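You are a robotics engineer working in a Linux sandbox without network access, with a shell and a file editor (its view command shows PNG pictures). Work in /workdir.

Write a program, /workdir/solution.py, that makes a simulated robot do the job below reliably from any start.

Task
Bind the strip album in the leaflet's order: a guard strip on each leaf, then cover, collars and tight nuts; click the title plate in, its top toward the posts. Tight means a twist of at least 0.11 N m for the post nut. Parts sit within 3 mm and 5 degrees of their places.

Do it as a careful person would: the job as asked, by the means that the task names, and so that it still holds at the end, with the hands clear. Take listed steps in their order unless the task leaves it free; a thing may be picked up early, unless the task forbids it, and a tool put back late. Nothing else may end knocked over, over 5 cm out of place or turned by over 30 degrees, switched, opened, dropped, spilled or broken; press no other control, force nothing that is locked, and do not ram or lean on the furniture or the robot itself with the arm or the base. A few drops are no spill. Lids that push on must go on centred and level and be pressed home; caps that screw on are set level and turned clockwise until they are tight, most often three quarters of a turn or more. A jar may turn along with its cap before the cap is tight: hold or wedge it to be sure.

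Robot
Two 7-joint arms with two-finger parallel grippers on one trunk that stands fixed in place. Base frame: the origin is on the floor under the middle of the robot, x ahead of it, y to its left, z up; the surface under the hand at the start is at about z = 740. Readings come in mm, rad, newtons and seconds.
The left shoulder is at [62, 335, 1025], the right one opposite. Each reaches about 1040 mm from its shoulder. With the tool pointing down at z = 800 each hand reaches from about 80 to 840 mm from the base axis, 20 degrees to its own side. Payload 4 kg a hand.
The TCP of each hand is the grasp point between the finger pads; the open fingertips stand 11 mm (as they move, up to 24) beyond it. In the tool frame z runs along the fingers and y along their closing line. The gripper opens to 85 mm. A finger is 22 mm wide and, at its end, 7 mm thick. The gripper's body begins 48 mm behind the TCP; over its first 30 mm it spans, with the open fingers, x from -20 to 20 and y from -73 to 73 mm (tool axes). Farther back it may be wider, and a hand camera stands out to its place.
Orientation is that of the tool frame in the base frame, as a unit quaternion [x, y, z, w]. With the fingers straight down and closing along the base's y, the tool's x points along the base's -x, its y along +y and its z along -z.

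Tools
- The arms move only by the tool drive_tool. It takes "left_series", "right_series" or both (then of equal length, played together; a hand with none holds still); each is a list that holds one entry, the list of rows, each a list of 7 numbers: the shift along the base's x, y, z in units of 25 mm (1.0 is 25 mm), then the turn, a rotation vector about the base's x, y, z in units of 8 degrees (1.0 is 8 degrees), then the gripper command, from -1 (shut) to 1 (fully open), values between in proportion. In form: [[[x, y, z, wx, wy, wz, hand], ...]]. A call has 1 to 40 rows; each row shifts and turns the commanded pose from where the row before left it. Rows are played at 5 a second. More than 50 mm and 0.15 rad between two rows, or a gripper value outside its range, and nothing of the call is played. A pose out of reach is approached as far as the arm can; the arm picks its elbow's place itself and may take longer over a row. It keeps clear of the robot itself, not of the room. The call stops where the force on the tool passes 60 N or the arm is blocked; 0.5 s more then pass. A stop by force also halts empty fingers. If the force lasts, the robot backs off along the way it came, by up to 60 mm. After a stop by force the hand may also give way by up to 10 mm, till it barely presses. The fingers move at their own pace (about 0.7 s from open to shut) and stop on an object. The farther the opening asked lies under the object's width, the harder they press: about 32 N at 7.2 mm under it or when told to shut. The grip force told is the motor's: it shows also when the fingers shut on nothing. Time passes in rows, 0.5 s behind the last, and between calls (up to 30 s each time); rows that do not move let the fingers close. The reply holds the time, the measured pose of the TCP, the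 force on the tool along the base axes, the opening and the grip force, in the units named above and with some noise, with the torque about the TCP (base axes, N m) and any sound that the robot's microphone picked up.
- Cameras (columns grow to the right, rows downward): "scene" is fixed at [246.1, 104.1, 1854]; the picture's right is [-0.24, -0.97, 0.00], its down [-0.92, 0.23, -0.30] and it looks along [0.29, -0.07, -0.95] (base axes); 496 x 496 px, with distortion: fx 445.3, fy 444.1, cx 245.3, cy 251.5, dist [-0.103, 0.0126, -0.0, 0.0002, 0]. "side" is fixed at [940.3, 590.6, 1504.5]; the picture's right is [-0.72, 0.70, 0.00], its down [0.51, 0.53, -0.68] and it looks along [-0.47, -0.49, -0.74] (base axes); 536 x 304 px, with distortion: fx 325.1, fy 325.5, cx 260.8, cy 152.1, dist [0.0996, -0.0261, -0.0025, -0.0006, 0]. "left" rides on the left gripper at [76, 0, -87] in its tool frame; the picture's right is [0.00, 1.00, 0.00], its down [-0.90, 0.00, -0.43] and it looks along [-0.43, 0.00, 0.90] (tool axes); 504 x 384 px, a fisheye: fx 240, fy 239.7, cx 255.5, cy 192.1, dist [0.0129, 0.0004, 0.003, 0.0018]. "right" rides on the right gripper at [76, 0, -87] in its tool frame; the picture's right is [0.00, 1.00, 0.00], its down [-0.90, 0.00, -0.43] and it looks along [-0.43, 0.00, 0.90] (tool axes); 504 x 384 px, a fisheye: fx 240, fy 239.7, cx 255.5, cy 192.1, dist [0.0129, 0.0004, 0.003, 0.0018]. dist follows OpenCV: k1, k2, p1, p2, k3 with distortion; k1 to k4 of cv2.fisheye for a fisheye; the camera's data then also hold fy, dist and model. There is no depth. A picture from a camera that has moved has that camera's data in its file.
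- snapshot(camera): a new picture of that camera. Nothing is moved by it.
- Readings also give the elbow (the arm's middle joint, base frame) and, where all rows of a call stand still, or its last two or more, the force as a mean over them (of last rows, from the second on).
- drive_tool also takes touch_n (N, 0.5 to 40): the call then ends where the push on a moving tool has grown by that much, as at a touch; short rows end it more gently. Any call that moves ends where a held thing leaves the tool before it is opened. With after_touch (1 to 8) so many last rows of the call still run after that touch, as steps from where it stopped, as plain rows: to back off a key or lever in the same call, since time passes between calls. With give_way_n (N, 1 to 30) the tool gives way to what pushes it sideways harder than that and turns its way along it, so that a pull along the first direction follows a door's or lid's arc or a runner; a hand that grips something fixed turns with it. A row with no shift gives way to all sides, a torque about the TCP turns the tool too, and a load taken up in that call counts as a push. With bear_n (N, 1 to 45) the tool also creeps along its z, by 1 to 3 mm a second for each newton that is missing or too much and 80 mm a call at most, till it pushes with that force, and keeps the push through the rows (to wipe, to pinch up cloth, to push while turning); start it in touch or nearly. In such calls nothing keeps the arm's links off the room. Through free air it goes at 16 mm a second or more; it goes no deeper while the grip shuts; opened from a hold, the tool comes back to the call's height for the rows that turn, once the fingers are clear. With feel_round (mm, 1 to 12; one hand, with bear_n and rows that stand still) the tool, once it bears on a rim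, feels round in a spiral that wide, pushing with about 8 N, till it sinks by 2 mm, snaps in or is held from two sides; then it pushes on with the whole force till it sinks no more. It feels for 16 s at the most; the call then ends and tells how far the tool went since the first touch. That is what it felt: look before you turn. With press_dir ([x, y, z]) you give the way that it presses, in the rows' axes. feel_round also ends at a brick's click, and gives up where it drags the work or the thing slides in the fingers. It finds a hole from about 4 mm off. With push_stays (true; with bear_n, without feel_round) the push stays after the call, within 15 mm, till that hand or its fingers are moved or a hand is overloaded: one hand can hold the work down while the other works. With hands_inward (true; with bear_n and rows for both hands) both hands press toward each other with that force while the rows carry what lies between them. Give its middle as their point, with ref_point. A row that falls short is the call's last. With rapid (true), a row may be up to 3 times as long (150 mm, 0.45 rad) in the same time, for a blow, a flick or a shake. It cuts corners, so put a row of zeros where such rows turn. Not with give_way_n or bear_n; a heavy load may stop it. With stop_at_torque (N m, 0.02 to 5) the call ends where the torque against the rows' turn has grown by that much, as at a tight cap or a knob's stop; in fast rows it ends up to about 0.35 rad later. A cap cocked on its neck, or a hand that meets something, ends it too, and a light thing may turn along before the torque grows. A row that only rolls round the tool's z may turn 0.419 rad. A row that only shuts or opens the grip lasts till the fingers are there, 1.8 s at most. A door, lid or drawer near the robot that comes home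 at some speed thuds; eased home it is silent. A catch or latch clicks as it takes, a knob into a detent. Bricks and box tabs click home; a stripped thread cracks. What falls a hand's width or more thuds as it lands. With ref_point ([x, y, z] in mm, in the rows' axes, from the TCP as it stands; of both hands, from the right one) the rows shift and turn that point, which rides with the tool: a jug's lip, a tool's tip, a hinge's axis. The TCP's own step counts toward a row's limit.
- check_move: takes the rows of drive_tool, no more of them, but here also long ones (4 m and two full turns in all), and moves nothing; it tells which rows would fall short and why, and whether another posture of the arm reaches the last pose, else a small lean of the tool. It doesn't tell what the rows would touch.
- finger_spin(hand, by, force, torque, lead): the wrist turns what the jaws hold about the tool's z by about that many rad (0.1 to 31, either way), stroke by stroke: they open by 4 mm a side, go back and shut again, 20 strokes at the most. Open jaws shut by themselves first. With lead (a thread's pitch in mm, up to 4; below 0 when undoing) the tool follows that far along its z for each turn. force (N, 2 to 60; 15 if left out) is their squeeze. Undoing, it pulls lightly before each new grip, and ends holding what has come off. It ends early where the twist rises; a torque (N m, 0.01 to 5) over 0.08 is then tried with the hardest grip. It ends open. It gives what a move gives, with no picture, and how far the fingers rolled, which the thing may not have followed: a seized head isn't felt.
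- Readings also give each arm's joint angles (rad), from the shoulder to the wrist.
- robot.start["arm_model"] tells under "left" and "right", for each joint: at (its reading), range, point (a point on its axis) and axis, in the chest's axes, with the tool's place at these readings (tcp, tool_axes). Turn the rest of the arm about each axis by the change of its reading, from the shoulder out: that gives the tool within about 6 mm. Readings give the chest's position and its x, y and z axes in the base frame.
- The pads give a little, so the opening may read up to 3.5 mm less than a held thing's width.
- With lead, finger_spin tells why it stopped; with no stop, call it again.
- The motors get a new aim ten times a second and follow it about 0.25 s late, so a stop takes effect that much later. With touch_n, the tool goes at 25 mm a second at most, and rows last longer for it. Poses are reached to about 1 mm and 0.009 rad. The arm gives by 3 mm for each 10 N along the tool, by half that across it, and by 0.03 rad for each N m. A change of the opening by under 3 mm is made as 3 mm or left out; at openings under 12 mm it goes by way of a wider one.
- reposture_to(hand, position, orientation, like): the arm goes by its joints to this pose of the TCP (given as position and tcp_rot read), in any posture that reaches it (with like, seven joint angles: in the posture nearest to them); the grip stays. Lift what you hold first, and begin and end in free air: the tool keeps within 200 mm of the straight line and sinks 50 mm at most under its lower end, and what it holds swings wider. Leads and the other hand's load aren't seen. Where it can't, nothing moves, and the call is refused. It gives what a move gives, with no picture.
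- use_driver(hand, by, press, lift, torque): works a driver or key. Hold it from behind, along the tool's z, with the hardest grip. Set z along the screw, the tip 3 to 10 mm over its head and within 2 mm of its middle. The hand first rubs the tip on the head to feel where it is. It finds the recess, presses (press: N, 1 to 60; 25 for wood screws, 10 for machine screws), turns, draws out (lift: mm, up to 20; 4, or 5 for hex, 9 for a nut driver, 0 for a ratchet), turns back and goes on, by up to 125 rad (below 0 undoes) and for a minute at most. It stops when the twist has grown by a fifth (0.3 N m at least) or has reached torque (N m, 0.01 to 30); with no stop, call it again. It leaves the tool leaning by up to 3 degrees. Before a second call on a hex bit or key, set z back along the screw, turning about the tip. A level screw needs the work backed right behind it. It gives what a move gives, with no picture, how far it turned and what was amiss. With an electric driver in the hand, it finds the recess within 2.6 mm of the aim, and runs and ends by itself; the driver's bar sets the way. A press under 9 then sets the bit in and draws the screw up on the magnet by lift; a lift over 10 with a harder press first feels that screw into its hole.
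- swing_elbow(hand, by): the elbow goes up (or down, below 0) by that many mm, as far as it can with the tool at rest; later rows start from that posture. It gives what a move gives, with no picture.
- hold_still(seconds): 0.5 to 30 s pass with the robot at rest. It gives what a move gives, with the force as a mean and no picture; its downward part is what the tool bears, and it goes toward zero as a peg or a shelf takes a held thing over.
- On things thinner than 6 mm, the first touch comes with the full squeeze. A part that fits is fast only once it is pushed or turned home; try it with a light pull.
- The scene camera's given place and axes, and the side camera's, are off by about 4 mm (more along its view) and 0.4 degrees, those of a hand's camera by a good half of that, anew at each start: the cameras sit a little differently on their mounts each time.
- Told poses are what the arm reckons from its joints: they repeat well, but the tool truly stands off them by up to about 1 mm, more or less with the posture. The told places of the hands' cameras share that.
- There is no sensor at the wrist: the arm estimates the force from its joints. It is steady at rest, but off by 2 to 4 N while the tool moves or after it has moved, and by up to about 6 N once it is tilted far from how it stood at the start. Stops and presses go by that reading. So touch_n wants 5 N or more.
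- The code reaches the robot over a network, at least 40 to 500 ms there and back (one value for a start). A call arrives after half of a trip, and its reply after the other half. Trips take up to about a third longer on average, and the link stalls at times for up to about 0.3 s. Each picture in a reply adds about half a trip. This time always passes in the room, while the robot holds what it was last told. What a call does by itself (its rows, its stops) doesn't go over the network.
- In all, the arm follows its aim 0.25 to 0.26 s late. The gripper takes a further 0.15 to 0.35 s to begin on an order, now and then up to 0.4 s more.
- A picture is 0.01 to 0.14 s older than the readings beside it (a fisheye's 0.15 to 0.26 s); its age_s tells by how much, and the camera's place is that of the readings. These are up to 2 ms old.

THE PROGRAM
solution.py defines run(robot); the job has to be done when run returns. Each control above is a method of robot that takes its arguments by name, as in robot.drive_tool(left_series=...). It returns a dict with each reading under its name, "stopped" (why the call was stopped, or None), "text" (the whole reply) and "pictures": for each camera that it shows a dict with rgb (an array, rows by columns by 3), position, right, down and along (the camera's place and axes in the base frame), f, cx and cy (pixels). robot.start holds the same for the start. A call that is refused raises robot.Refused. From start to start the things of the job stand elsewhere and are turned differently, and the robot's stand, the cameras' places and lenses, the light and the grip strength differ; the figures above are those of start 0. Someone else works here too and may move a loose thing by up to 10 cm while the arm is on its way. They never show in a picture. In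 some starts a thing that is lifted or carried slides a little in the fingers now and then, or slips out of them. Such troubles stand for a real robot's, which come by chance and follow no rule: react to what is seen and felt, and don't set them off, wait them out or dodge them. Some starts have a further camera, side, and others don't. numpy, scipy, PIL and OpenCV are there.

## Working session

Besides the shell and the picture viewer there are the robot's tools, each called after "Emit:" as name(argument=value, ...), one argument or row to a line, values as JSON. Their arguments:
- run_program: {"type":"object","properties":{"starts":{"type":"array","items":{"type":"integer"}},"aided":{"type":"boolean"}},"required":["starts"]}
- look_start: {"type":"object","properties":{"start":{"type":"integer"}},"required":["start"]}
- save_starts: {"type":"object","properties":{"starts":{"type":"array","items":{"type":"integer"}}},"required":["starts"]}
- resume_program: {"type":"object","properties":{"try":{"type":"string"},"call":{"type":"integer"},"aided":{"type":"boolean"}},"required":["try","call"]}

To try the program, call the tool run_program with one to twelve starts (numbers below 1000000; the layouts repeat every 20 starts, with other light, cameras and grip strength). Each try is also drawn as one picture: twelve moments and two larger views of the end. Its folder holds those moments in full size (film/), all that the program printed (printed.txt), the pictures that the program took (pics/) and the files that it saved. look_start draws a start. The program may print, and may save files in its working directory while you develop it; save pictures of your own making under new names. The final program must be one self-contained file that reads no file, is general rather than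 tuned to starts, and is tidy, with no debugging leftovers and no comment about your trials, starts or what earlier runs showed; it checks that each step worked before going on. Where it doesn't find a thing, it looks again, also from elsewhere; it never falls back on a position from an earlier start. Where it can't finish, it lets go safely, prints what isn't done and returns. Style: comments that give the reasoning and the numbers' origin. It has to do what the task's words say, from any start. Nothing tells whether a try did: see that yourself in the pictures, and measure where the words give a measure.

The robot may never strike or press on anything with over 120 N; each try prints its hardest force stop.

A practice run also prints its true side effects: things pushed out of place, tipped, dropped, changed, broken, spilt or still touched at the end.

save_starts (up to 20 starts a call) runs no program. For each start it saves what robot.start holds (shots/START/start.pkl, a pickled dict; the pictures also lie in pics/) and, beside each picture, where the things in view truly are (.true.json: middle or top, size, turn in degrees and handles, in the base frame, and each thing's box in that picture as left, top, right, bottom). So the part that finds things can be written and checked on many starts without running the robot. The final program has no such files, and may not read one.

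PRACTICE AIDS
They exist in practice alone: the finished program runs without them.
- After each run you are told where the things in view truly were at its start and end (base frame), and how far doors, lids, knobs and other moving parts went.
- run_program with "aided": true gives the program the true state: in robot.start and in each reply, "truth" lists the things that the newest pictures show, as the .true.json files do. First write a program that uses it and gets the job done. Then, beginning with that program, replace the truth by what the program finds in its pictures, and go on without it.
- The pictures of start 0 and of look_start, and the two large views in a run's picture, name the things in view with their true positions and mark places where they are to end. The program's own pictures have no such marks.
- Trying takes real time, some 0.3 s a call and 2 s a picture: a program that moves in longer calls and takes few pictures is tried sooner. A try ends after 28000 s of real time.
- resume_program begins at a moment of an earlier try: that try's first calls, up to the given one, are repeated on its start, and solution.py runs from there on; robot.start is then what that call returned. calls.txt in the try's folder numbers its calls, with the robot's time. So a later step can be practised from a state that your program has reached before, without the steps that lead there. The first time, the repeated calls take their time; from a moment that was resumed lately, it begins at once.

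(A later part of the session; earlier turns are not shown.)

Emit:
run_program(
  starts=[61,64,66,67,71,72,73,74,75,76,77,78],
  aided=true,
)

```text
start 61: the program ran to its end; ended at 753 s after 369 calls; force stops 0; side effects: none; picture: runs/036_start61/film.png
truly, at the start (base frame, mm): album back board middle [490.0, -70.0, 773.0], turned -119.0 degrees; yellow album leaf middle [684.0, -258.0, 753.0], turned -89.0 degrees; guard strip middle [449.0, 303.0, 752.0], turned -90.0 degrees; blue album leaf middle [502.0, 124.0, 753.0], turned -103.0 degrees; guard strip middle [494.0, 303.0, 752.0], turned -90.0 degrees; red album leaf middle [597.0, -260.0, 753.0], turned -89.0 degrees; guard strip middle [539.0, 303.0, 752.0], turned -90.0 degrees; green album leaf middle [671.0, 83.0, 753.0], turned -103.0 degrees; guard strip middle [584.0, 303.0, 752.0], turned -90.0 degrees; orange album leaf middle [510.0, -262.0, 753.0], turned -89.0 degrees; guard strip middle [629.0, 303.0, 752.0], turned -90.0 degrees; purple album leaf middle [586.0, 104.0, 753.0], turned -103.0 degrees; guard strip middle [674.0, 303.0, 752.0], turned -90.0 degrees; album cover middle [498.0, -459.0, 753.0], turned -105.0 degrees; post collar middle [353.0, 279.0, 743.0], turned -127.0 degrees; post collar middle [639.0, -25.0, 743.0], turned -99.0 degrees
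truly, at the end (base frame, mm): album back board middle [490.0, -68.0, 773.0], turned -118.0 degrees; yellow album leaf middle [490.0, -68.0, 751.0], turned -118.0 degrees; guard strip middle [507.0, -77.0, 752.0], turned -118.0 degrees; blue album leaf middle [490.0, -68.0, 757.0], turned -118.0 degrees; guard strip middle [507.0, -77.0, 764.0], turned -118.0 degrees; red album leaf middle [490.0, -68.0, 763.0], turned -118.0 degrees; guard strip middle [507.0, -77.0, 758.0], turned -118.0 degrees; green album leaf middle [490.0, -69.0, 769.0], turned -118.0 degrees; guard strip middle [507.0, -78.0, 770.0], turned -118.0 degrees; orange album leaf middle [490.0, -68.0, 775.0], turned -118.0 degrees; guard strip middle [508.0, -77.0, 776.0], turned -118.0 degrees; purple album leaf middle [491.0, -68.0, 781.0], turned -118.0 degrees; guard strip middle [508.0, -78.0, 782.0], turned -118.0 degrees; album cover middle [443.0, -180.0, 776.0], turned -114.0 degrees; post collar middle [353.0, 279.0, 743.0], turned -127.0 degrees; post collar middle [639.0, -25.0, 743.0], turned -99.0 degrees

start 64: the program ran to its end; ended at 409 s after 144 calls; force stops 0; side effects: none; picture: runs/036_start64/film.png
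truly, at the start (base frame, mm): album back board middle [534.0, 25.0, 773.0], turned -105.0 degrees; yellow album leaf middle [513.0, -155.0, 753.0], turned -98.0 degrees; guard strip middle [370.0, 399.0, 752.0], turned -90.0 degrees; blue album leaf middle [393.0, 205.0, 753.0], turned -87.0 degrees; guard strip middle [415.0, 399.0, 752.0], turned -90.0 degrees; red album leaf middle [427.0, -142.0, 753.0], turned -98.0 degrees; guard strip middle [460.0, 399.0, 752.0], turned -90.0 degrees; green album leaf middle [567.0, 214.0, 753.0], turned -87.0 degrees; guard strip middle [505.0, 399.0, 752.0], turned -90.0 degrees; orange album leaf middle [341.0, -129.0, 753.0], turned -98.0 degrees; guard strip middle [550.0, 399.0, 752.0], turned -90.0 degrees; purple album leaf middle [480.0, 209.0, 753.0], turned -87.0 degrees; guard strip middle [595.0, 400.0, 752.0], turned -90.0 degrees; album cover middle [642.0, -377.0, 753.0], turned -114.0 degrees; post collar middle [624.0, 33.0, 743.0], turned 175.0 degrees; post collar middle [374.0, 47.0, 743.0], turned 146.0 degrees
truly, at the end (base frame, mm): album back board middle [533.0, 25.0, 773.0], turned -105.0 degrees; yellow album leaf middle [534.0, 25.0, 790.0], turned -105.0 degrees; guard strip middle [370.0, 399.0, 752.0], turned -90.0 degrees; blue album leaf middle [349.0, -128.0, 759.0], turned -99.0 degrees; guard strip middle [415.0, 399.0, 752.0], turned -90.0 degrees; red album leaf middle [426.0, -142.0, 753.0], turned -99.0 degrees; guard strip middle [460.0, 399.0, 752.0], turned -90.0 degrees; green album leaf middle [567.0, 214.0, 753.0], turned -87.0 degrees; guard strip middle [505.0, 399.0, 752.0], turned -90.0 degrees; orange album leaf middle [340.0, -129.0, 753.0], turned -99.0 degrees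; guard strip middle [550.0, 399.0, 752.0], turned -90.0 degrees; purple album leaf middle [480.0, 209.0, 753.0], turned -87.0 degrees; guard strip middle [595.0, 400.0, 752.0], turned -90.0 degrees; album cover middle [642.0, -377.0, 753.0], turned -114.0 degrees; post collar middle [624.0, 33.0, 743.0], turned 175.0 degrees; post collar middle [374.0, 47.0, 743.0], turned 146.0 degrees

start 66: the program ran to its end; ended at 1507 s after 717 calls; force stops 0; side effects: none; picture: runs/036_start66/film.png
truly, at the start (base frame, mm): album back board middle [603.0, 26.0, 773.0], turned 77.0 degrees; yellow album leaf middle [645.0, -158.0, 753.0], turned -89.0 degrees; guard strip middle [509.0, 420.0, 752.0], turned -100.0 degrees; blue album leaf middle [501.0, 201.0, 753.0], turned -91.0 degrees; guard strip middle [553.0, 412.0, 752.0], turned -100.0 degrees; red album leaf middle [558.0, -159.0, 753.0], turned -89.0 degrees; guard strip middle [597.0, 404.0, 752.0], turned -100.0 degrees; green album leaf middle [675.0, 198.0, 753.0], turned -91.0 degrees; guard strip middle [642.0, 397.0, 752.0], turned -100.0 degrees; orange album leaf middle [471.0, -161.0, 753.0], turned -89.0 degrees; guard strip middle [686.0, 389.0, 752.0], turned -100.0 degrees; purple album leaf middle [588.0, 200.0, 753.0], turned -91.0 degrees; guard strip middle [730.0, 381.0, 752.0], turned -100.0 degrees; album cover middle [743.0, -349.0, 753.0], turned -117.0 degrees; post collar middle [585.0, -261.0, 743.0], turned -155.0 degrees; post collar middle [435.0, 202.0, 743.0], turned -135.0 degrees
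truly, at the end (base frame, mm): album back board middle [603.0, 22.0, 773.0], turned 77.0 degrees; yellow album leaf middle [603.0, 23.0, 751.0], turned 77.0 degrees; guard strip middle [584.0, 27.0, 752.0], turned -103.0 degrees; blue album leaf middle [603.0, 23.0, 757.0], turned 78.0 degrees; guard strip middle [584.0, 27.0, 758.0], turned -102.0 degrees; red album leaf middle [603.0, 22.0, 763.0], turned 78.0 degrees; guard strip middle [583.0, 27.0, 764.0], turned -103.0 degrees; green album leaf middle [603.0, 22.0, 769.0], turned 78.0 degrees; guard strip middle [583.0, 27.0, 770.0], turned -102.0 degrees; orange album leaf middle [603.0, 22.0, 775.0], turned 78.0 degrees; guard strip middle [583.0, 26.0, 782.0], turned -103.0 degrees; purple album leaf middle [603.0, 22.0, 781.0], turned 77.0 degrees; guard strip middle [584.0, 27.0, 776.0], turned -102.0 degrees; album cover middle [603.0, 22.0, 788.0], turned 77.0 degrees; post collar middle [595.0, 75.0, 794.0], turned -83.0 degrees; title plate middle [612.0, 21.0, 792.0], turned 77.0 degrees

start 67: the program ran to its end; ended at 1355 s after 698 calls; force stops 0; side effects: none; picture: runs/036_start67/film.png
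truly, at the start (base frame, mm): album back board middle [488.0, 12.0, 773.0], turned -86.0 degrees; yellow album leaf middle [571.0, -163.0, 753.0], turned -85.0 degrees; guard strip middle [404.0, 367.0, 752.0], turned -76.0 degrees; blue album leaf middle [336.0, 187.0, 753.0], turned -82.0 degrees; guard strip middle [448.0, 378.0, 752.0], turned -76.0 degrees; red album leaf middle [484.0, -170.0, 753.0], turned -85.0 degrees; guard strip middle [492.0, 388.0, 752.0], turned -76.0 degrees; green album leaf middle [508.0, 211.0, 753.0], turned -82.0 degrees; guard strip middle [536.0, 399.0, 752.0], turned -76.0 degrees; orange album leaf middle [398.0, -178.0, 753.0], turned -85.0 degrees; guard strip middle [579.0, 410.0, 752.0], turned -76.0 degrees; purple album leaf middle [422.0, 199.0, 753.0], turned -82.0 degrees; guard strip middle [623.0, 420.0, 752.0], turned -76.0 degrees; album cover middle [566.0, -357.0, 753.0], turned -62.0 degrees; post collar middle [568.0, 78.0, 743.0], turned -11.0 degrees; post collar middle [398.0, 25.0, 743.0], turned 30.0 degrees
truly, at the end (base frame, mm): album back board middle [489.0, 11.0, 773.0], turned -92.0 degrees; yellow album leaf middle [490.0, 11.0, 751.0], turned -92.0 degrees; guard strip middle [509.0, 10.0, 764.0], turned -92.0 degrees; blue album leaf middle [490.0, 11.0, 757.0], turned -92.0 degrees; guard strip middle [510.0, 11.0, 758.0], turned -92.0 degrees; red album leaf middle [489.0, 11.0, 763.0], turned -92.0 degrees; guard strip middle [509.0, 11.0, 752.0], turned -92.0 degrees; green album leaf middle [489.0, 11.0, 769.0], turned -92.0 degrees; guard strip middle [509.0, 10.0, 776.0], turned -92.0 degrees; orange album leaf middle [489.0, 11.0, 775.0], turned -92.0 degrees; guard strip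 middle [509.0, 10.0, 782.0], turned -92.0 degrees; purple album leaf middle [490.0, 11.0, 781.0], turned -92.0 degrees; guard strip middle [509.0, 10.0, 770.0], turned -92.0 degrees; album cover middle [490.0, 11.0, 788.0], turned -92.0 degrees; post collar middle [511.0, 60.0, 794.0], turned 5.0 degrees; post collar middle [508.0, -40.0, 794.0], turned -59.0 degrees

start 71: the program ran to its end; ended at 1417 s after 709 calls; force stops 0; side effects: none; picture: runs/036_start71/film.png
truly, at the start (base frame, mm): album back board middle [403.0, 18.0, 773.0], turned 92.0 degrees; yellow album leaf middle [616.0, -152.0, 753.0], turned -90.0 degrees; guard strip middle [466.0, 400.0, 752.0], turned -94.0 degrees; blue album leaf middle [440.0, 229.0, 753.0], turned -93.0 degrees; guard strip middle [511.0, 397.0, 752.0], turned -94.0 degrees; red album leaf middle [529.0, -152.0, 753.0], turned -90.0 degrees; guard strip middle [556.0, 394.0, 752.0], turned -94.0 degrees; green album leaf middle [614.0, 220.0, 753.0], turned -93.0 degrees; guard strip middle [601.0, 391.0, 752.0], turned -94.0 degrees; orange album leaf middle [442.0, -153.0, 753.0], turned -90.0 degrees; guard strip middle [646.0, 388.0, 752.0], turned -94.0 degrees; purple album leaf middle [527.0, 224.0, 753.0], turned -93.0 degrees; guard strip middle [691.0, 385.0, 752.0], turned -94.0 degrees; album cover middle [466.0, -360.0, 753.0], turned -104.0 degrees; post collar middle [537.0, 90.0, 743.0], turned 97.0 degrees; post collar middle [615.0, 80.0, 743.0], turned -99.0 degrees
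truly, at the end (base frame, mm): album back board middle [408.0, 12.0, 773.0], turned 72.0 degrees; yellow album leaf middle [408.0, 12.0, 751.0], turned 72.0 degrees; guard strip middle [389.0, 18.0, 770.0], turned -107.0 degrees; blue album leaf middle [407.0, 12.0, 757.0], turned 72.0 degrees; guard strip middle [389.0, 18.0, 758.0], turned -108.0 degrees; red album leaf middle [407.0, 13.0, 763.0], turned 72.0 degrees; guard strip middle [389.0, 19.0, 764.0], turned -108.0 degrees; green album leaf middle [408.0, 13.0, 769.0], turned 73.0 degrees; guard strip middle [389.0, 18.0, 752.0], turned -108.0 degrees; orange album leaf middle [408.0, 13.0, 775.0], turned 73.0 degrees; guard strip middle [389.0, 19.0, 776.0], turned -107.0 degrees; purple album leaf middle [408.0, 13.0, 781.0], turned 73.0 degrees; guard strip middle [389.0, 19.0, 782.0], turned -107.0 degrees; album cover middle [407.0, 13.0, 788.0], turned 73.0 degrees; post collar middle [373.0, -29.0, 794.0], turned 132.0 degrees; post collar middle [403.0, 66.0, 794.0], turned -78.0 degrees

start 72: the program ran to its end; ended at 1329 s after 630 calls; force stops 0; side effects: none; picture: runs/036_start72/film.png
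truly, at the start (base frame, mm): album back board middle [697.0, -25.0, 773.0], turned -72.0 degrees; yellow album leaf middle [690.0, -203.0, 753.0], turned -86.0 degrees; guard strip middle [554.0, 379.0, 752.0], turned -104.0 degrees; blue album leaf middle [543.0, 165.0, 753.0], turned -90.0 degrees; guard strip middle [598.0, 368.0, 752.0], turned -104.0 degrees; red album leaf middle [603.0, -209.0, 753.0], turned -86.0 degrees; guard strip middle [641.0, 357.0, 752.0], turned -104.0 degrees; green album leaf middle [717.0, 165.0, 753.0], turned -90.0 degrees; guard strip middle [685.0, 346.0, 752.0], turned -104.0 degrees; orange album leaf middle [516.0, -214.0, 753.0], turned -86.0 degrees; guard strip middle [729.0, 335.0, 752.0], turned -104.0 degrees; purple album leaf middle [630.0, 165.0, 753.0], turned -90.0 degrees; guard strip middle [772.0, 325.0, 752.0], turned -104.0 degrees; album cover middle [788.0, -379.0, 753.0], turned -81.0 degrees; post collar middle [783.0, 164.0, 743.0], turned -177.0 degrees; post collar middle [467.0, 61.0, 743.0], turned -139.0 degrees
truly, at the end (base frame, mm): album back board middle [671.0, -11.0, 773.0], turned -73.0 degrees; yellow album leaf middle [671.0, -11.0, 751.0], turned -73.0 degrees; guard strip middle [690.0, -6.0, 764.0], turned 107.0 degrees; blue album leaf middle [670.0, -11.0, 757.0], turned -73.0 degrees; guard strip middle [689.0, -6.0, 752.0], turned 107.0 degrees; red album leaf middle [671.0, -11.0, 763.0], turned -73.0 degrees; guard strip middle [689.0, -6.0, 758.0], turned 107.0 degrees; green album leaf middle [671.0, -11.0, 769.0], turned -73.0 degrees; guard strip middle [689.0, -6.0, 770.0], turned 107.0 degrees; orange album leaf middle [670.0, -12.0, 775.0], turned -73.0 degrees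; purple album leaf middle [671.0, -12.0, 781.0], turned -73.0 degrees; guard strip middle [690.0, -6.0, 782.0], turned 107.0 degrees; album cover middle [671.0, -12.0, 788.0], turned -73.0 degrees; post collar middle [704.0, -53.0, 794.0], turned -177.0 degrees; post collar middle [675.0, 42.0, 794.0], turned -89.0 degrees; title plate middle [662.0, -15.0, 792.0], turned -73.0 degrees

start 73: the program ran to its end; ended at 1303 s after 697 calls; force stops 0; side effects: none; picture: runs/036_start73/film.png
truly, at the start (base frame, mm): album back board middle [589.0, 38.0, 773.0], turned -83.0 degrees; yellow album leaf middle [672.0, -163.0, 753.0], turned -93.0 degrees; guard strip middle [421.0, 377.0, 752.0], turned -90.0 degrees; blue album leaf middle [460.0, 198.0, 753.0], turned -85.0 degrees; guard strip middle [466.0, 376.0, 752.0], turned -90.0 degrees; red album leaf middle [585.0, -159.0, 753.0], turned -93.0 degrees; guard strip middle [511.0, 376.0, 752.0], turned -90.0 degrees; green album leaf middle [634.0, 213.0, 753.0], turned -85.0 degrees; guard strip middle [556.0, 376.0, 752.0], turned -90.0 degrees; orange album leaf middle [498.0, -155.0, 753.0], turned -93.0 degrees; guard strip middle [601.0, 376.0, 752.0], turned -90.0 degrees; purple album leaf middle [547.0, 205.0, 753.0], turned -85.0 degrees; guard strip middle [646.0, 376.0, 752.0], turned -90.0 degrees; album cover middle [711.0, -356.0, 753.0], turned -93.0 degrees; post collar middle [409.0, -3.0, 743.0], turned -115.0 degrees; post collar middle [428.0, -293.0, 743.0], turned -72.0 degrees
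truly, at the end (base frame, mm): album back board middle [587.0, 40.0, 773.0], turned -85.0 degrees; yellow album leaf middle [587.0, 40.0, 751.0], turned -84.0 degrees; guard strip middle [606.0, 41.0, 770.0], turned -85.0 degrees; blue album leaf middle [587.0, 40.0, 757.0], turned -85.0 degrees; guard strip middle [606.0, 42.0, 764.0], turned -85.0 degrees; red album leaf middle [587.0, 39.0, 763.0], turned -85.0 degrees; guard strip middle [607.0, 41.0, 758.0], turned -85.0 degrees; green album leaf middle [587.0, 40.0, 769.0], turned -85.0 degrees; guard strip middle [606.0, 42.0, 752.0], turned -85.0 degrees; orange album leaf middle [587.0, 39.0, 775.0], turned -85.0 degrees; guard strip middle [607.0, 42.0, 782.0], turned -84.0 degrees; purple album leaf middle [587.0, 40.0, 781.0], turned -84.0 degrees; guard strip middle [607.0, 42.0, 776.0], turned -85.0 degrees; album cover middle [587.0, 39.0, 788.0], turned -84.0 degrees; post collar middle [602.0, 91.0, 794.0], turned -47.0 degrees; post collar middle [612.0, -8.0, 794.0], turned -165.0 degrees

start 74: the program ran to its end; ended at 1560 s after 716 calls; force stops 0; side effects: none; picture: runs/036_start74/film.png
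truly, at the start (base frame, mm): album back board middle [526.0, 11.0, 773.0], turned -152.0 degrees; yellow album leaf middle [567.0, -155.0, 753.0], turned -90.0 degrees; guard strip middle [424.0, 415.0, 752.0], turned -92.0 degrees; blue album leaf middle [398.0, 214.0, 753.0], turned -87.0 degrees; guard strip middle [469.0, 413.0, 752.0], turned -92.0 degrees; red album leaf middle [480.0, -155.0, 753.0], turned -90.0 degrees; guard strip middle [514.0, 411.0, 752.0], turned -92.0 degrees; green album leaf middle [572.0, 222.0, 753.0], turned -87.0 degrees; guard strip middle [559.0, 409.0, 752.0], turned -92.0 degrees; orange album leaf middle [393.0, -155.0, 753.0], turned -90.0 degrees; guard strip middle [604.0, 407.0, 752.0], turned -92.0 degrees; purple album leaf middle [485.0, 218.0, 753.0], turned -87.0 degrees; guard strip middle [649.0, 405.0, 752.0], turned -92.0 degrees; album cover middle [487.0, -375.0, 753.0], turned -115.0 degrees; post collar middle [605.0, -267.0, 743.0], turned -36.0 degrees; post collar middle [401.0, 42.0, 743.0], turned 10.0 degrees
truly, at the end (base frame, mm): album back board middle [532.0, 15.0, 773.0], turned -159.0 degrees; yellow album leaf middle [531.0, 14.0, 751.0], turned -159.0 degrees; guard strip middle [539.0, -4.0, 752.0], turned 21.0 degrees; blue album leaf middle [532.0, 14.0, 757.0], turned -159.0 degrees; guard strip middle [539.0, -4.0, 758.0], turned 21.0 degrees; red album leaf middle [532.0, 15.0, 763.0], turned -159.0 degrees; guard strip middle [539.0, -4.0, 770.0], turned 21.0 degrees; green album leaf middle [532.0, 15.0, 769.0], turned -159.0 degrees; guard strip middle [539.0, -4.0, 764.0], turned 21.0 degrees; orange album leaf middle [532.0, 14.0, 775.0], turned -159.0 degrees; guard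 strip middle [539.0, -4.0, 782.0], turned 22.0 degrees; purple album leaf middle [532.0, 15.0, 781.0], turned -158.0 degrees; guard strip middle [539.0, -4.0, 776.0], turned 21.0 degrees; album cover middle [531.0, 14.0, 788.0], turned -159.0 degrees; post collar middle [585.0, 14.0, 794.0], turned 84.0 degrees; post collar middle [492.0, -22.0, 794.0], turned 23.0 degrees

start 75: the program ran to its end; ended at 934 s after 433 calls; force stops 0; side effects: none; picture: runs/036_start75/film.png
truly, at the start (base frame, mm): album back board middle [622.0, 49.0, 773.0], turned -88.0 degrees; yellow album leaf middle [710.0, -133.0, 753.0], turned -87.0 degrees; guard strip middle [612.0, 412.0, 752.0], turned -95.0 degrees; blue album leaf middle [513.0, 209.0, 753.0], turned -84.0 degrees; guard strip middle [657.0, 408.0, 752.0], turned -95.0 degrees; red album leaf middle [623.0, -138.0, 753.0], turned -87.0 degrees; guard strip middle [701.0, 404.0, 752.0], turned -95.0 degrees; green album leaf middle [686.0, 228.0, 753.0], turned -84.0 degrees; guard strip middle [746.0, 400.0, 752.0], turned -95.0 degrees; orange album leaf middle [536.0, -143.0, 753.0], turned -87.0 degrees; guard strip middle [791.0, 395.0, 752.0], turned -95.0 degrees; purple album leaf middle [599.0, 219.0, 753.0], turned -84.0 degrees; guard strip middle [836.0, 391.0, 752.0], turned -95.0 degrees; album cover middle [581.0, -344.0, 753.0], turned -58.0 degrees; post collar middle [451.0, -254.0, 743.0], turned -130.0 degrees; post collar middle [729.0, -7.0, 743.0], turned -159.0 degrees
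truly, at the end (base frame, mm): album back board middle [624.0, 45.0, 773.0], turned -90.0 degrees; yellow album leaf middle [624.0, 45.0, 751.0], turned -90.0 degrees; guard strip middle [644.0, 44.0, 752.0], turned 90.0 degrees; blue album leaf middle [625.0, 44.0, 757.0], turned -90.0 degrees; guard strip middle [644.0, 45.0, 758.0], turned 90.0 degrees; red album leaf middle [625.0, 45.0, 763.0], turned -90.0 degrees; guard strip middle [644.0, 45.0, 764.0], turned 90.0 degrees; green album leaf middle [624.0, 45.0, 769.0], turned -90.0 degrees; guard strip middle [644.0, 45.0, 770.0], turned 90.0 degrees; orange album leaf middle [624.0, 46.0, 775.0], turned -90.0 degrees; guard strip middle [645.0, 44.0, 782.0], turned 90.0 degrees; purple album leaf middle [624.0, 44.0, 781.0], turned -90.0 degrees; guard strip middle [644.0, 44.0, 776.0], turned 90.0 degrees; album cover middle [541.0, 43.0, 743.0], turned -89.0 degrees; post collar middle [451.0, -254.0, 743.0], turned -130.0 degrees; post collar middle [729.0, -7.0, 743.0], turned -159.0 degrees

start 76: the program ran to its end; ended at 1431 s after 635 calls; force stops 0; side effects: none; picture: runs/036_start76/film.png
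truly, at the start (base frame, mm): album back board middle [578.0, -69.0, 773.0], turned -97.0 degrees; yellow album leaf middle [675.0, -266.0, 753.0], turned -99.0 degrees; guard strip middle [437.0, 287.0, 752.0], turned -87.0 degrees; blue album leaf middle [464.0, 100.0, 753.0], turned -90.0 degrees; guard strip middle [481.0, 289.0, 752.0], turned -87.0 degrees; red album leaf middle [589.0, -253.0, 753.0], turned -99.0 degrees; guard strip middle [526.0, 291.0, 752.0], turned -87.0 degrees; green album leaf middle [638.0, 99.0, 753.0], turned -90.0 degrees; guard strip middle [571.0, 294.0, 752.0], turned -87.0 degrees; orange album leaf middle [503.0, -240.0, 753.0], turned -99.0 degrees; guard strip middle [616.0, 296.0, 752.0], turned -87.0 degrees; purple album leaf middle [551.0, 100.0, 753.0], turned -90.0 degrees; guard strip middle [661.0, 298.0, 752.0], turned -87.0 degrees; album cover middle [614.0, -459.0, 753.0], turned -102.0 degrees; post collar middle [504.0, -110.0, 743.0], turned 1.0 degrees; post collar middle [420.0, -163.0, 743.0], turned -19.0 degrees
truly, at the end (base frame, mm): album back board middle [582.0, -70.0, 773.0], turned -106.0 degrees; yellow album leaf middle [582.0, -70.0, 751.0], turned -106.0 degrees; guard strip middle [601.0, -75.0, 770.0], turned -106.0 degrees; blue album leaf middle [582.0, -70.0, 757.0], turned -106.0 degrees; guard strip middle [601.0, -75.0, 776.0], turned -106.0 degrees; red album leaf middle [582.0, -70.0, 763.0], turned -106.0 degrees; guard strip middle [601.0, -75.0, 764.0], turned -106.0 degrees; green album leaf middle [582.0, -70.0, 769.0], turned -106.0 degrees; guard strip middle [601.0, -75.0, 758.0], turned -106.0 degrees; orange album leaf middle [582.0, -70.0, 775.0], turned -106.0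 degrees; guard strip middle [601.0, -76.0, 752.0], turned -106.0 degrees; purple album leaf middle [582.0, -70.0, 781.0], turned -106.0 degrees; guard strip middle [601.0, -75.0, 782.0], turned -106.0 degrees; album cover middle [582.0, -70.0, 788.0], turned -106.0 degrees; post collar middle [615.0, -28.0, 794.0], turned -13.0 degrees; post collar middle [588.0, -123.0, 794.0], turned -90.0 degrees

start 77: the program ran to its end; ended at 1301 s after 676 calls; force stops 0; side effects: none; picture: runs/036_start77/film.png
truly, at the start (base frame, mm): album back board middle [594.0, -69.0, 773.0], turned -97.0 degrees; yellow album leaf middle [611.0, -262.0, 753.0], turned -82.0 degrees; guard strip middle [515.0, 319.0, 752.0], turned -95.0 degrees; blue album leaf middle [495.0, 130.0, 753.0], turned -90.0 degrees; guard strip middle [560.0, 315.0, 752.0], turned -95.0 degrees; red album leaf middle [525.0, -274.0, 753.0], turned -82.0 degrees; guard strip middle [605.0, 311.0, 752.0], turned -95.0 degrees; green album leaf middle [669.0, 129.0, 753.0], turned -90.0 degrees; guard strip middle [649.0, 308.0, 752.0], turned -95.0 degrees; orange album leaf middle [439.0, -286.0, 753.0], turned -82.0 degrees; guard strip middle [694.0, 304.0, 752.0], turned -95.0 degrees; purple album leaf middle [582.0, 130.0, 753.0], turned -90.0 degrees; guard strip middle [739.0, 300.0, 752.0], turned -95.0 degrees; album cover middle [664.0, -443.0, 753.0], turned -72.0 degrees; post collar middle [454.0, -74.0, 743.0], turned 50.0 degrees; post collar middle [688.0, -312.0, 743.0], turned 58.0 degrees
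truly, at the end (base frame, mm): album back board middle [595.0, -71.0, 773.0], turned -99.0 degrees; yellow album leaf middle [594.0, -71.0, 751.0], turned -99.0 degrees; guard strip middle [614.0, -73.0, 764.0], turned 81.0 degrees; blue album leaf middle [594.0, -71.0, 757.0], turned -99.0 degrees; guard strip middle [614.0, -74.0, 752.0], turned 81.0 degrees; red album leaf middle [595.0, -71.0, 763.0], turned -98.0 degrees; guard strip middle [614.0, -74.0, 758.0], turned 81.0 degrees; green album leaf middle [595.0, -71.0, 769.0], turned -99.0 degrees; guard strip middle [614.0, -74.0, 770.0], turned 81.0 degrees; orange album leaf middle [595.0, -71.0, 775.0], turned -99.0 degrees; guard strip middle [614.0, -74.0, 776.0], turned 82.0 degrees; purple album leaf middle [595.0, -71.0, 781.0], turned -99.0 degrees; guard strip middle [614.0, -74.0, 782.0], turned 81.0 degrees; album cover middle [594.0, -71.0, 788.0], turned -99.0 degrees; post collar middle [607.0, -123.0, 794.0], turned 17.0 degrees; post collar middle [622.0, -24.0, 794.0], turned 69.0 degrees

start 78: the program ran to its end; ended at 1650 s after 848 calls; force stops 0; side effects: none; picture: runs/036_start78/film.png
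truly, at the start (base frame, mm): album back board middle [410.0, -41.0, 773.0], turned -170.0 degrees; yellow album leaf middle [597.0, -263.0, 753.0], turned -96.0 degrees; guard strip middle [456.0, 262.0, 752.0], turned -81.0 degrees; blue album leaf middle [370.0, 104.0, 753.0], turned -93.0 degrees; guard strip middle [500.0, 270.0, 752.0], turned -81.0 degrees; red album leaf middle [511.0, -254.0, 753.0], turned -96.0 degrees; guard strip middle [545.0, 277.0, 752.0], turned -81.0 degrees; green album leaf middle [544.0, 94.0, 753.0], turned -93.0 degrees; guard strip middle [589.0, 284.0, 752.0], turned -81.0 degrees; orange album leaf middle [424.0, -245.0, 753.0], turned -96.0 degrees; guard strip middle [633.0, 291.0, 752.0], turned -81.0 degrees; purple album leaf middle [457.0, 99.0, 753.0], turned -93.0 degrees; guard strip middle [678.0, 299.0, 752.0], turned -81.0 degrees; album cover middle [482.0, -425.0, 753.0], turned -65.0 degrees; post collar middle [405.0, -124.0, 743.0], turned 20.0 degrees; post collar middle [298.0, 32.0, 743.0], turned -132.0 degrees
truly, at the end (base frame, mm): album back board middle [411.0, -50.0, 773.0], turned 180.0 degrees; yellow album leaf middle [410.0, -50.0, 751.0], turned 180.0 degrees; guard strip middle [410.0, -69.0, 764.0], turned 180.0 degrees; blue album leaf middle [410.0, -50.0, 757.0], turned 179.0 degrees; guard strip middle [411.0, -69.0, 776.0], turned 180.0 degrees; red album leaf middle [410.0, -50.0, 763.0], turned 180.0 degrees; guard strip middle [410.0, -70.0, 758.0], turned 179.0 degrees; green album leaf middle [411.0, -50.0, 769.0], turned 180.0 degrees; guard strip middle [410.0, -69.0, 752.0], turned 180.0 degrees; orange album leaf middle [411.0, -49.0, 775.0], turned 180.0 degrees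; guard strip middle [411.0, -70.0, 770.0], turned 180.0 degrees; purple album leaf middle [411.0, -49.0, 781.0], turned 180.0 degrees; guard strip middle [411.0, -69.0, 782.0], turned 180.0 degrees; album cover middle [411.0, -50.0, 788.0], turned 179.0 degrees; post collar middle [460.0, -70.0, 794.0], turned 55.0 degrees; post collar middle [361.0, -69.0, 794.0], turned 177.0 degrees
```

```bash
cd /workdir && grep "TROUBLE\|FAILED\|DONE\|turned\|STOPPED" runs/036_*/dev.txt | cut -c1-220
```

```text
runs/036_start61/dev.txt:281 552s TROUBLE the guard strip is not in the fingers
runs/036_start61/dev.txt:311 610s TROUBLE the cover is not in the fingers
runs/036_start61/dev.txt:368 747s TROUBLE no cover is to be seen within reach
runs/036_start61/dev.txt:368 747s FAILED cover
runs/036_start64/dev.txt:45 143s TROUBLE the yellow leaf is not in the fingers
runs/036_start64/dev.txt:98 283s TROUBLE no yellow leaf is to be seen within reach
runs/036_start64/dev.txt:98 283s FAILED yellow leaf
runs/036_start64/dev.txt:106 325s TROUBLE the blue leaf is not in the fingers
runs/036_start64/dev.txt:143 404s TROUBLE the album is not to be seen
runs/036_start64/dev.txt:143 404s FAILED blue leaf
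runs/036_start66/dev.txt:84 206s TROUBLE the blue leaf is not in the fingers
runs/036_start66/dev.txt:151 334s TROUBLE the red leaf is not in the fingers
runs/036_start66/dev.txt:338 673s TROUBLE the cover is not in the fingers
runs/036_start66/dev.txt:370 731s TROUBLE the title plate is not in the fingers
runs/036_start66/dev.txt:490 928s TROUBLE the nut is not in the fingers
runs/036_start66/dev.txt:502 960s TROUBLE the nut is not in the fingers
runs/036_start66/dev.txt:520 1004s TROUBLE the right arm stopped in row 9 (right hand): the held thing left the tool; the commanded pose is now the measured one
runs/036_start66/dev.txt:536 1037s   turned 20.3 [-0.639, 1.733, -1.15, 2.293, -0.143, -0.668, 1.892]
runs/036_start66/dev.txt:540 1049s   turned 20.3 [-0.642, 1.74, -1.154, 2.295, -0.145, -0.674, 1.901]
runs/036_start66/dev.txt:633 1274s TROUBLE the nut is not in the fingers
runs/036_start66/dev.txt:644 1302s TROUBLE the nut is not in the fingers
runs/036_start66/dev.txt:715 1495s DONE
runs/036_start67/dev.txt:86 197s TROUBLE the blue leaf is not in the fingers
runs/036_start67/dev.txt:286 532s TROUBLE the purple leaf is not in the fingers
runs/036_start67/dev.txt:385 703s TROUBLE the title plate is not in the fingers
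runs/036_start67/dev.txt:442 798s TROUBLE the collar is not in the fingers
runs/036_start67/dev.txt:518 916s TROUBLE the nut is not in the fingers
runs/036_start67/dev.txt:538 958s TROUBLE the nut is not in the fingers
runs/036_start67/dev.txt:626 1178s TROUBLE the nut is not in the fingers
runs/036_start67/dev.txt:638 1198s TROUBLE the nut is not in the fingers
runs/036_start67/dev.txt:696 1346s DONE
runs/036_start71/dev.txt:43 135s TROUBLE the yellow leaf is not in the fingers
runs/036_start71/dev.txt:136 306s TROUBLE the red leaf is not in the fingers
runs/036_start71/dev.txt:341 681s TROUBLE the title plate is not in the fingers
runs/036_start71/dev.txt:381 747s TROUBLE the title plate stays on the rim of its recess
runs/036_start71/dev.txt:499 943s TROUBLE the nut is not in the fingers
runs/036_start71/dev.txt:517 970s TROUBLE the nut is not in the fingers
runs/036_start71/dev.txt:613 1184s TROUBLE the nut is not in the fingers
runs/036_start71/dev.txt:623 1213s TROUBLE the nut is not in the fingers
runs/036_start71/dev.txt:706 1404s DONE
runs/036_start72/dev.txt:360 732s TROUBLE the title plate is not in its place
runs/036_start72/dev.txt:385 786s TROUBLE the title plate stays on the rim of its recess
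runs/036_start72/dev.txt:443 898s TROUBLE the collar is not in the fingers
runs/036_start72/dev.txt:490 990s TROUBLE the nut is not in the fingers
runs/036_start72/dev.txt:503 1014s TROUBLE the nut is not in the fingers
runs/036_start72/dev.txt:629 1324s TROUBLE no nut is to be seen within reach
runs/036_start72/dev.txt:629 1324s FAILED nut
runs/036_start72/dev.txt:629 1324s DONE
runs/036_start73/dev.txt:170 344s TROUBLE the green leaf is not in the fingers
runs/036_start73/dev.txt:231 445s TROUBLE the orange leaf is not in the fingers
runs/036_start73/dev.txt:347 630s TROUBLE the title plate is not in the fingers
runs/036_start73/dev.txt:384 702s TROUBLE the title plate has shifted in the fingers
runs/036_start73/dev.txt:435 791s TROUBLE the collar is not in the fingers
runs/036_start73/dev.txt:494 886s TROUBLE the collar is not in the fingers
runs/036_start73/dev.txt:526 938s TROUBLE the nut is not in the fingers
runs/036_start73/dev.txt:537 954s TROUBLE the nut is not in the fingers
runs/036_start73/dev.txt:619 1141s TROUBLE the nut is not in the fingers
runs/036_start73/dev.txt:640 1183s TROUBLE the nut is not in the fingers
runs/036_start73/dev.txt:696 1298s TROUBLE no nut is to be seen within reach
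runs/036_start73/dev.txt:696 1298s FAILED nut
runs/036_start73/dev.txt:696 1298s DONE
runs/036_start74/dev.txt:81 207s TROUBLE the blue leaf is not in the fingers
runs/036_start74/dev.txt:111 264s TROUBLE the guard strip is not in the fingers
runs/036_start74/dev.txt:151 347s TROUBLE the red leaf is not in the fingers
runs/036_start74/dev.txt:367 768s TROUBLE the title plate is not in the fingers
runs/036_start74/dev.txt:439 894s TROUBLE the collar is not in the fingers
runs/036_start74/dev.txt:455 929s TROUBLE something is in the way of the collar
runs/036_start74/dev.txt:461 942s TROUBLE something is in the way of the collar
runs/036_start74/dev.txt:476 969s TROUBLE the collar had to be drawn clear first
runs/036_start74/dev.txt:528 1072s TROUBLE the nut is not in the fingers
runs/036_start74/dev.txt:546 1102s TROUBLE the nut is not in the fingers
runs/036_start74/dev.txt:627 1309s TROUBLE the nut is not in the fingers
runs/036_start74/dev.txt:641 1342s TROUBLE the nut is not in the fingers
runs/036_start74/dev.txt:714 1549s DONE
runs/036_start75/dev.txt:63 172s TROUBLE the guard strip is not in the fingers
runs/036_start75/dev.txt:180 400s TROUBLE the green leaf is not in the fingers
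runs/036_start75/dev.txt:196 427s TROUBLE the green leaf is not in the fingers
runs/036_start75/dev.txt:205 445s TROUBLE the green leaf is not in the fingers
runs/036_start75/dev.txt:365 769s TROUBLE the cover is not in the fingers
runs/036_start75/dev.txt:432 928s TROUBLE no cover is to be seen within reach
runs/036_start75/dev.txt:432 928s FAILED cover
runs/036_start76/dev.txt:48 162s TROUBLE the yellow leaf is not in the fingers
runs/036_start76/dev.txt:57 182s TROUBLE the yellow leaf is not in the fingers
runs/036_start76/dev.txt:154 381s TROUBLE the red leaf is not in the fingers
runs/036_start76/dev.txt:334 738s TROUBLE the cover is not in the fingers
runs/036_start76/dev.txt:365 804s TROUBLE the title plate is not in the fingers
runs/036_start76/dev.txt:415 902s TROUBLE the collar is not in the fingers
runs/036_start76/dev.txt:478 1017s TROUBLE the nut is not in the fingers
runs/036_start76/dev.txt:489 1040s TROUBLE the nut is not in the fingers
runs/036_start76/dev.txt:573 1273s TROUBLE the nut is not in the fingers
runs/036_start76/dev.txt:634 1426s TROUBLE no nut is to be seen within reach
runs/036_start76/dev.txt:634 1426s FAILED nut
runs/036_start76/dev.txt:634 1426s DONE
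runs/036_start77/dev.txt:149 325s TROUBLE the guard strip is not in the fingers
runs/036_start77/dev.txt:230 471s TROUBLE the orange leaf is not in the fingers
runs/036_start77/dev.txt:326 639s TROUBLE the cover is not in the fingers
runs/036_start77/dev.txt:380 740s TROUBLE the title plate is not in the fingers
runs/036_start77/dev.txt:486 904s TROUBLE the nut is not in the fingers
runs/036_start77/dev.txt:504 932s TROUBLE the nut is not in the fingers
runs/036_start77/dev.txt:522 964s TROUBLE the album was not where it had been
runs/036_start77/dev.txt:602 1162s TROUBLE the nut is not in the fingers
runs/036_start77/dev.txt:621 1196s TROUBLE the nut is not in the fingers
runs/036_start77/dev.txt:675 1296s TROUBLE no nut is to be seen within reach
runs/036_start77/dev.txt:675 1296s FAILED nut
runs/036_start77/dev.txt:675 1296s DONE
runs/036_start78/dev.txt:73 182s TROUBLE the guard strip is not in the fingers
runs/036_start78/dev.txt:130 291s TROUBLE the red leaf is not in the fingers
runs/036_start78/dev.txt:173 366s TROUBLE the guard strip is not in the fingers
runs/036_start78/dev.txt:307 609s TROUBLE the purple leaf is not in the fingers
runs/036_start78/dev.txt:316 620s TROUBLE the purple leaf is not in the fingers
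runs/036_start78/dev.txt:359 697s TROUBLE the guard strip is not in the fingers
runs/036_start78/dev.txt:394 754s TROUBLE the title plate is not in the fingers
runs/036_start78/dev.txt:419 792s TROUBLE the right arm lost
runs/036_start78/dev.txt:446 845s TROUBLE the title plate stays on the rim of its recess
runs/036_start78/dev.txt:499 932s TROUBLE the collar is not in the fingers
runs/036_start78/dev.txt:555 1026s TROUBLE the collar is not in the fingers
runs/036_start78/dev.txt:569 1053s TROUBLE the nut is not in the fingers
runs/036_start78/dev.txt:587 1081s TROUBLE the nut is not in the fingers
runs/036_start78/dev.txt:611 1126s   turned 20.3 [-0.991, 1.522, -1.038, 2.046, -0.168, 0.009, 1.962]
runs/036_start78/dev.txt:615 1136s   turned 20.3 [-0.988, 1.518, -1.037, 2.046, -0.197, 0.009, 1.99]
runs/036_start78/dev.txt:705 1348s TROUBLE the nut is not in the fingers
runs/036_start78/dev.txt:733 1399s TROUBLE the nut is not in the fingers
runs/036_start78/dev.txt:758 1447s   turned 19.9 [-1.002, 1.527, -1.0, 2.199, -0.11, -0.033, 1.991]
runs/036_start78/dev.txt:762 1458s   turned 20.3 [-1.005, 1.536, -1.0, 2.197, -0.155, -0.031, 2.042]
runs/036_start78/dev.txt:845 1639s DONE
```

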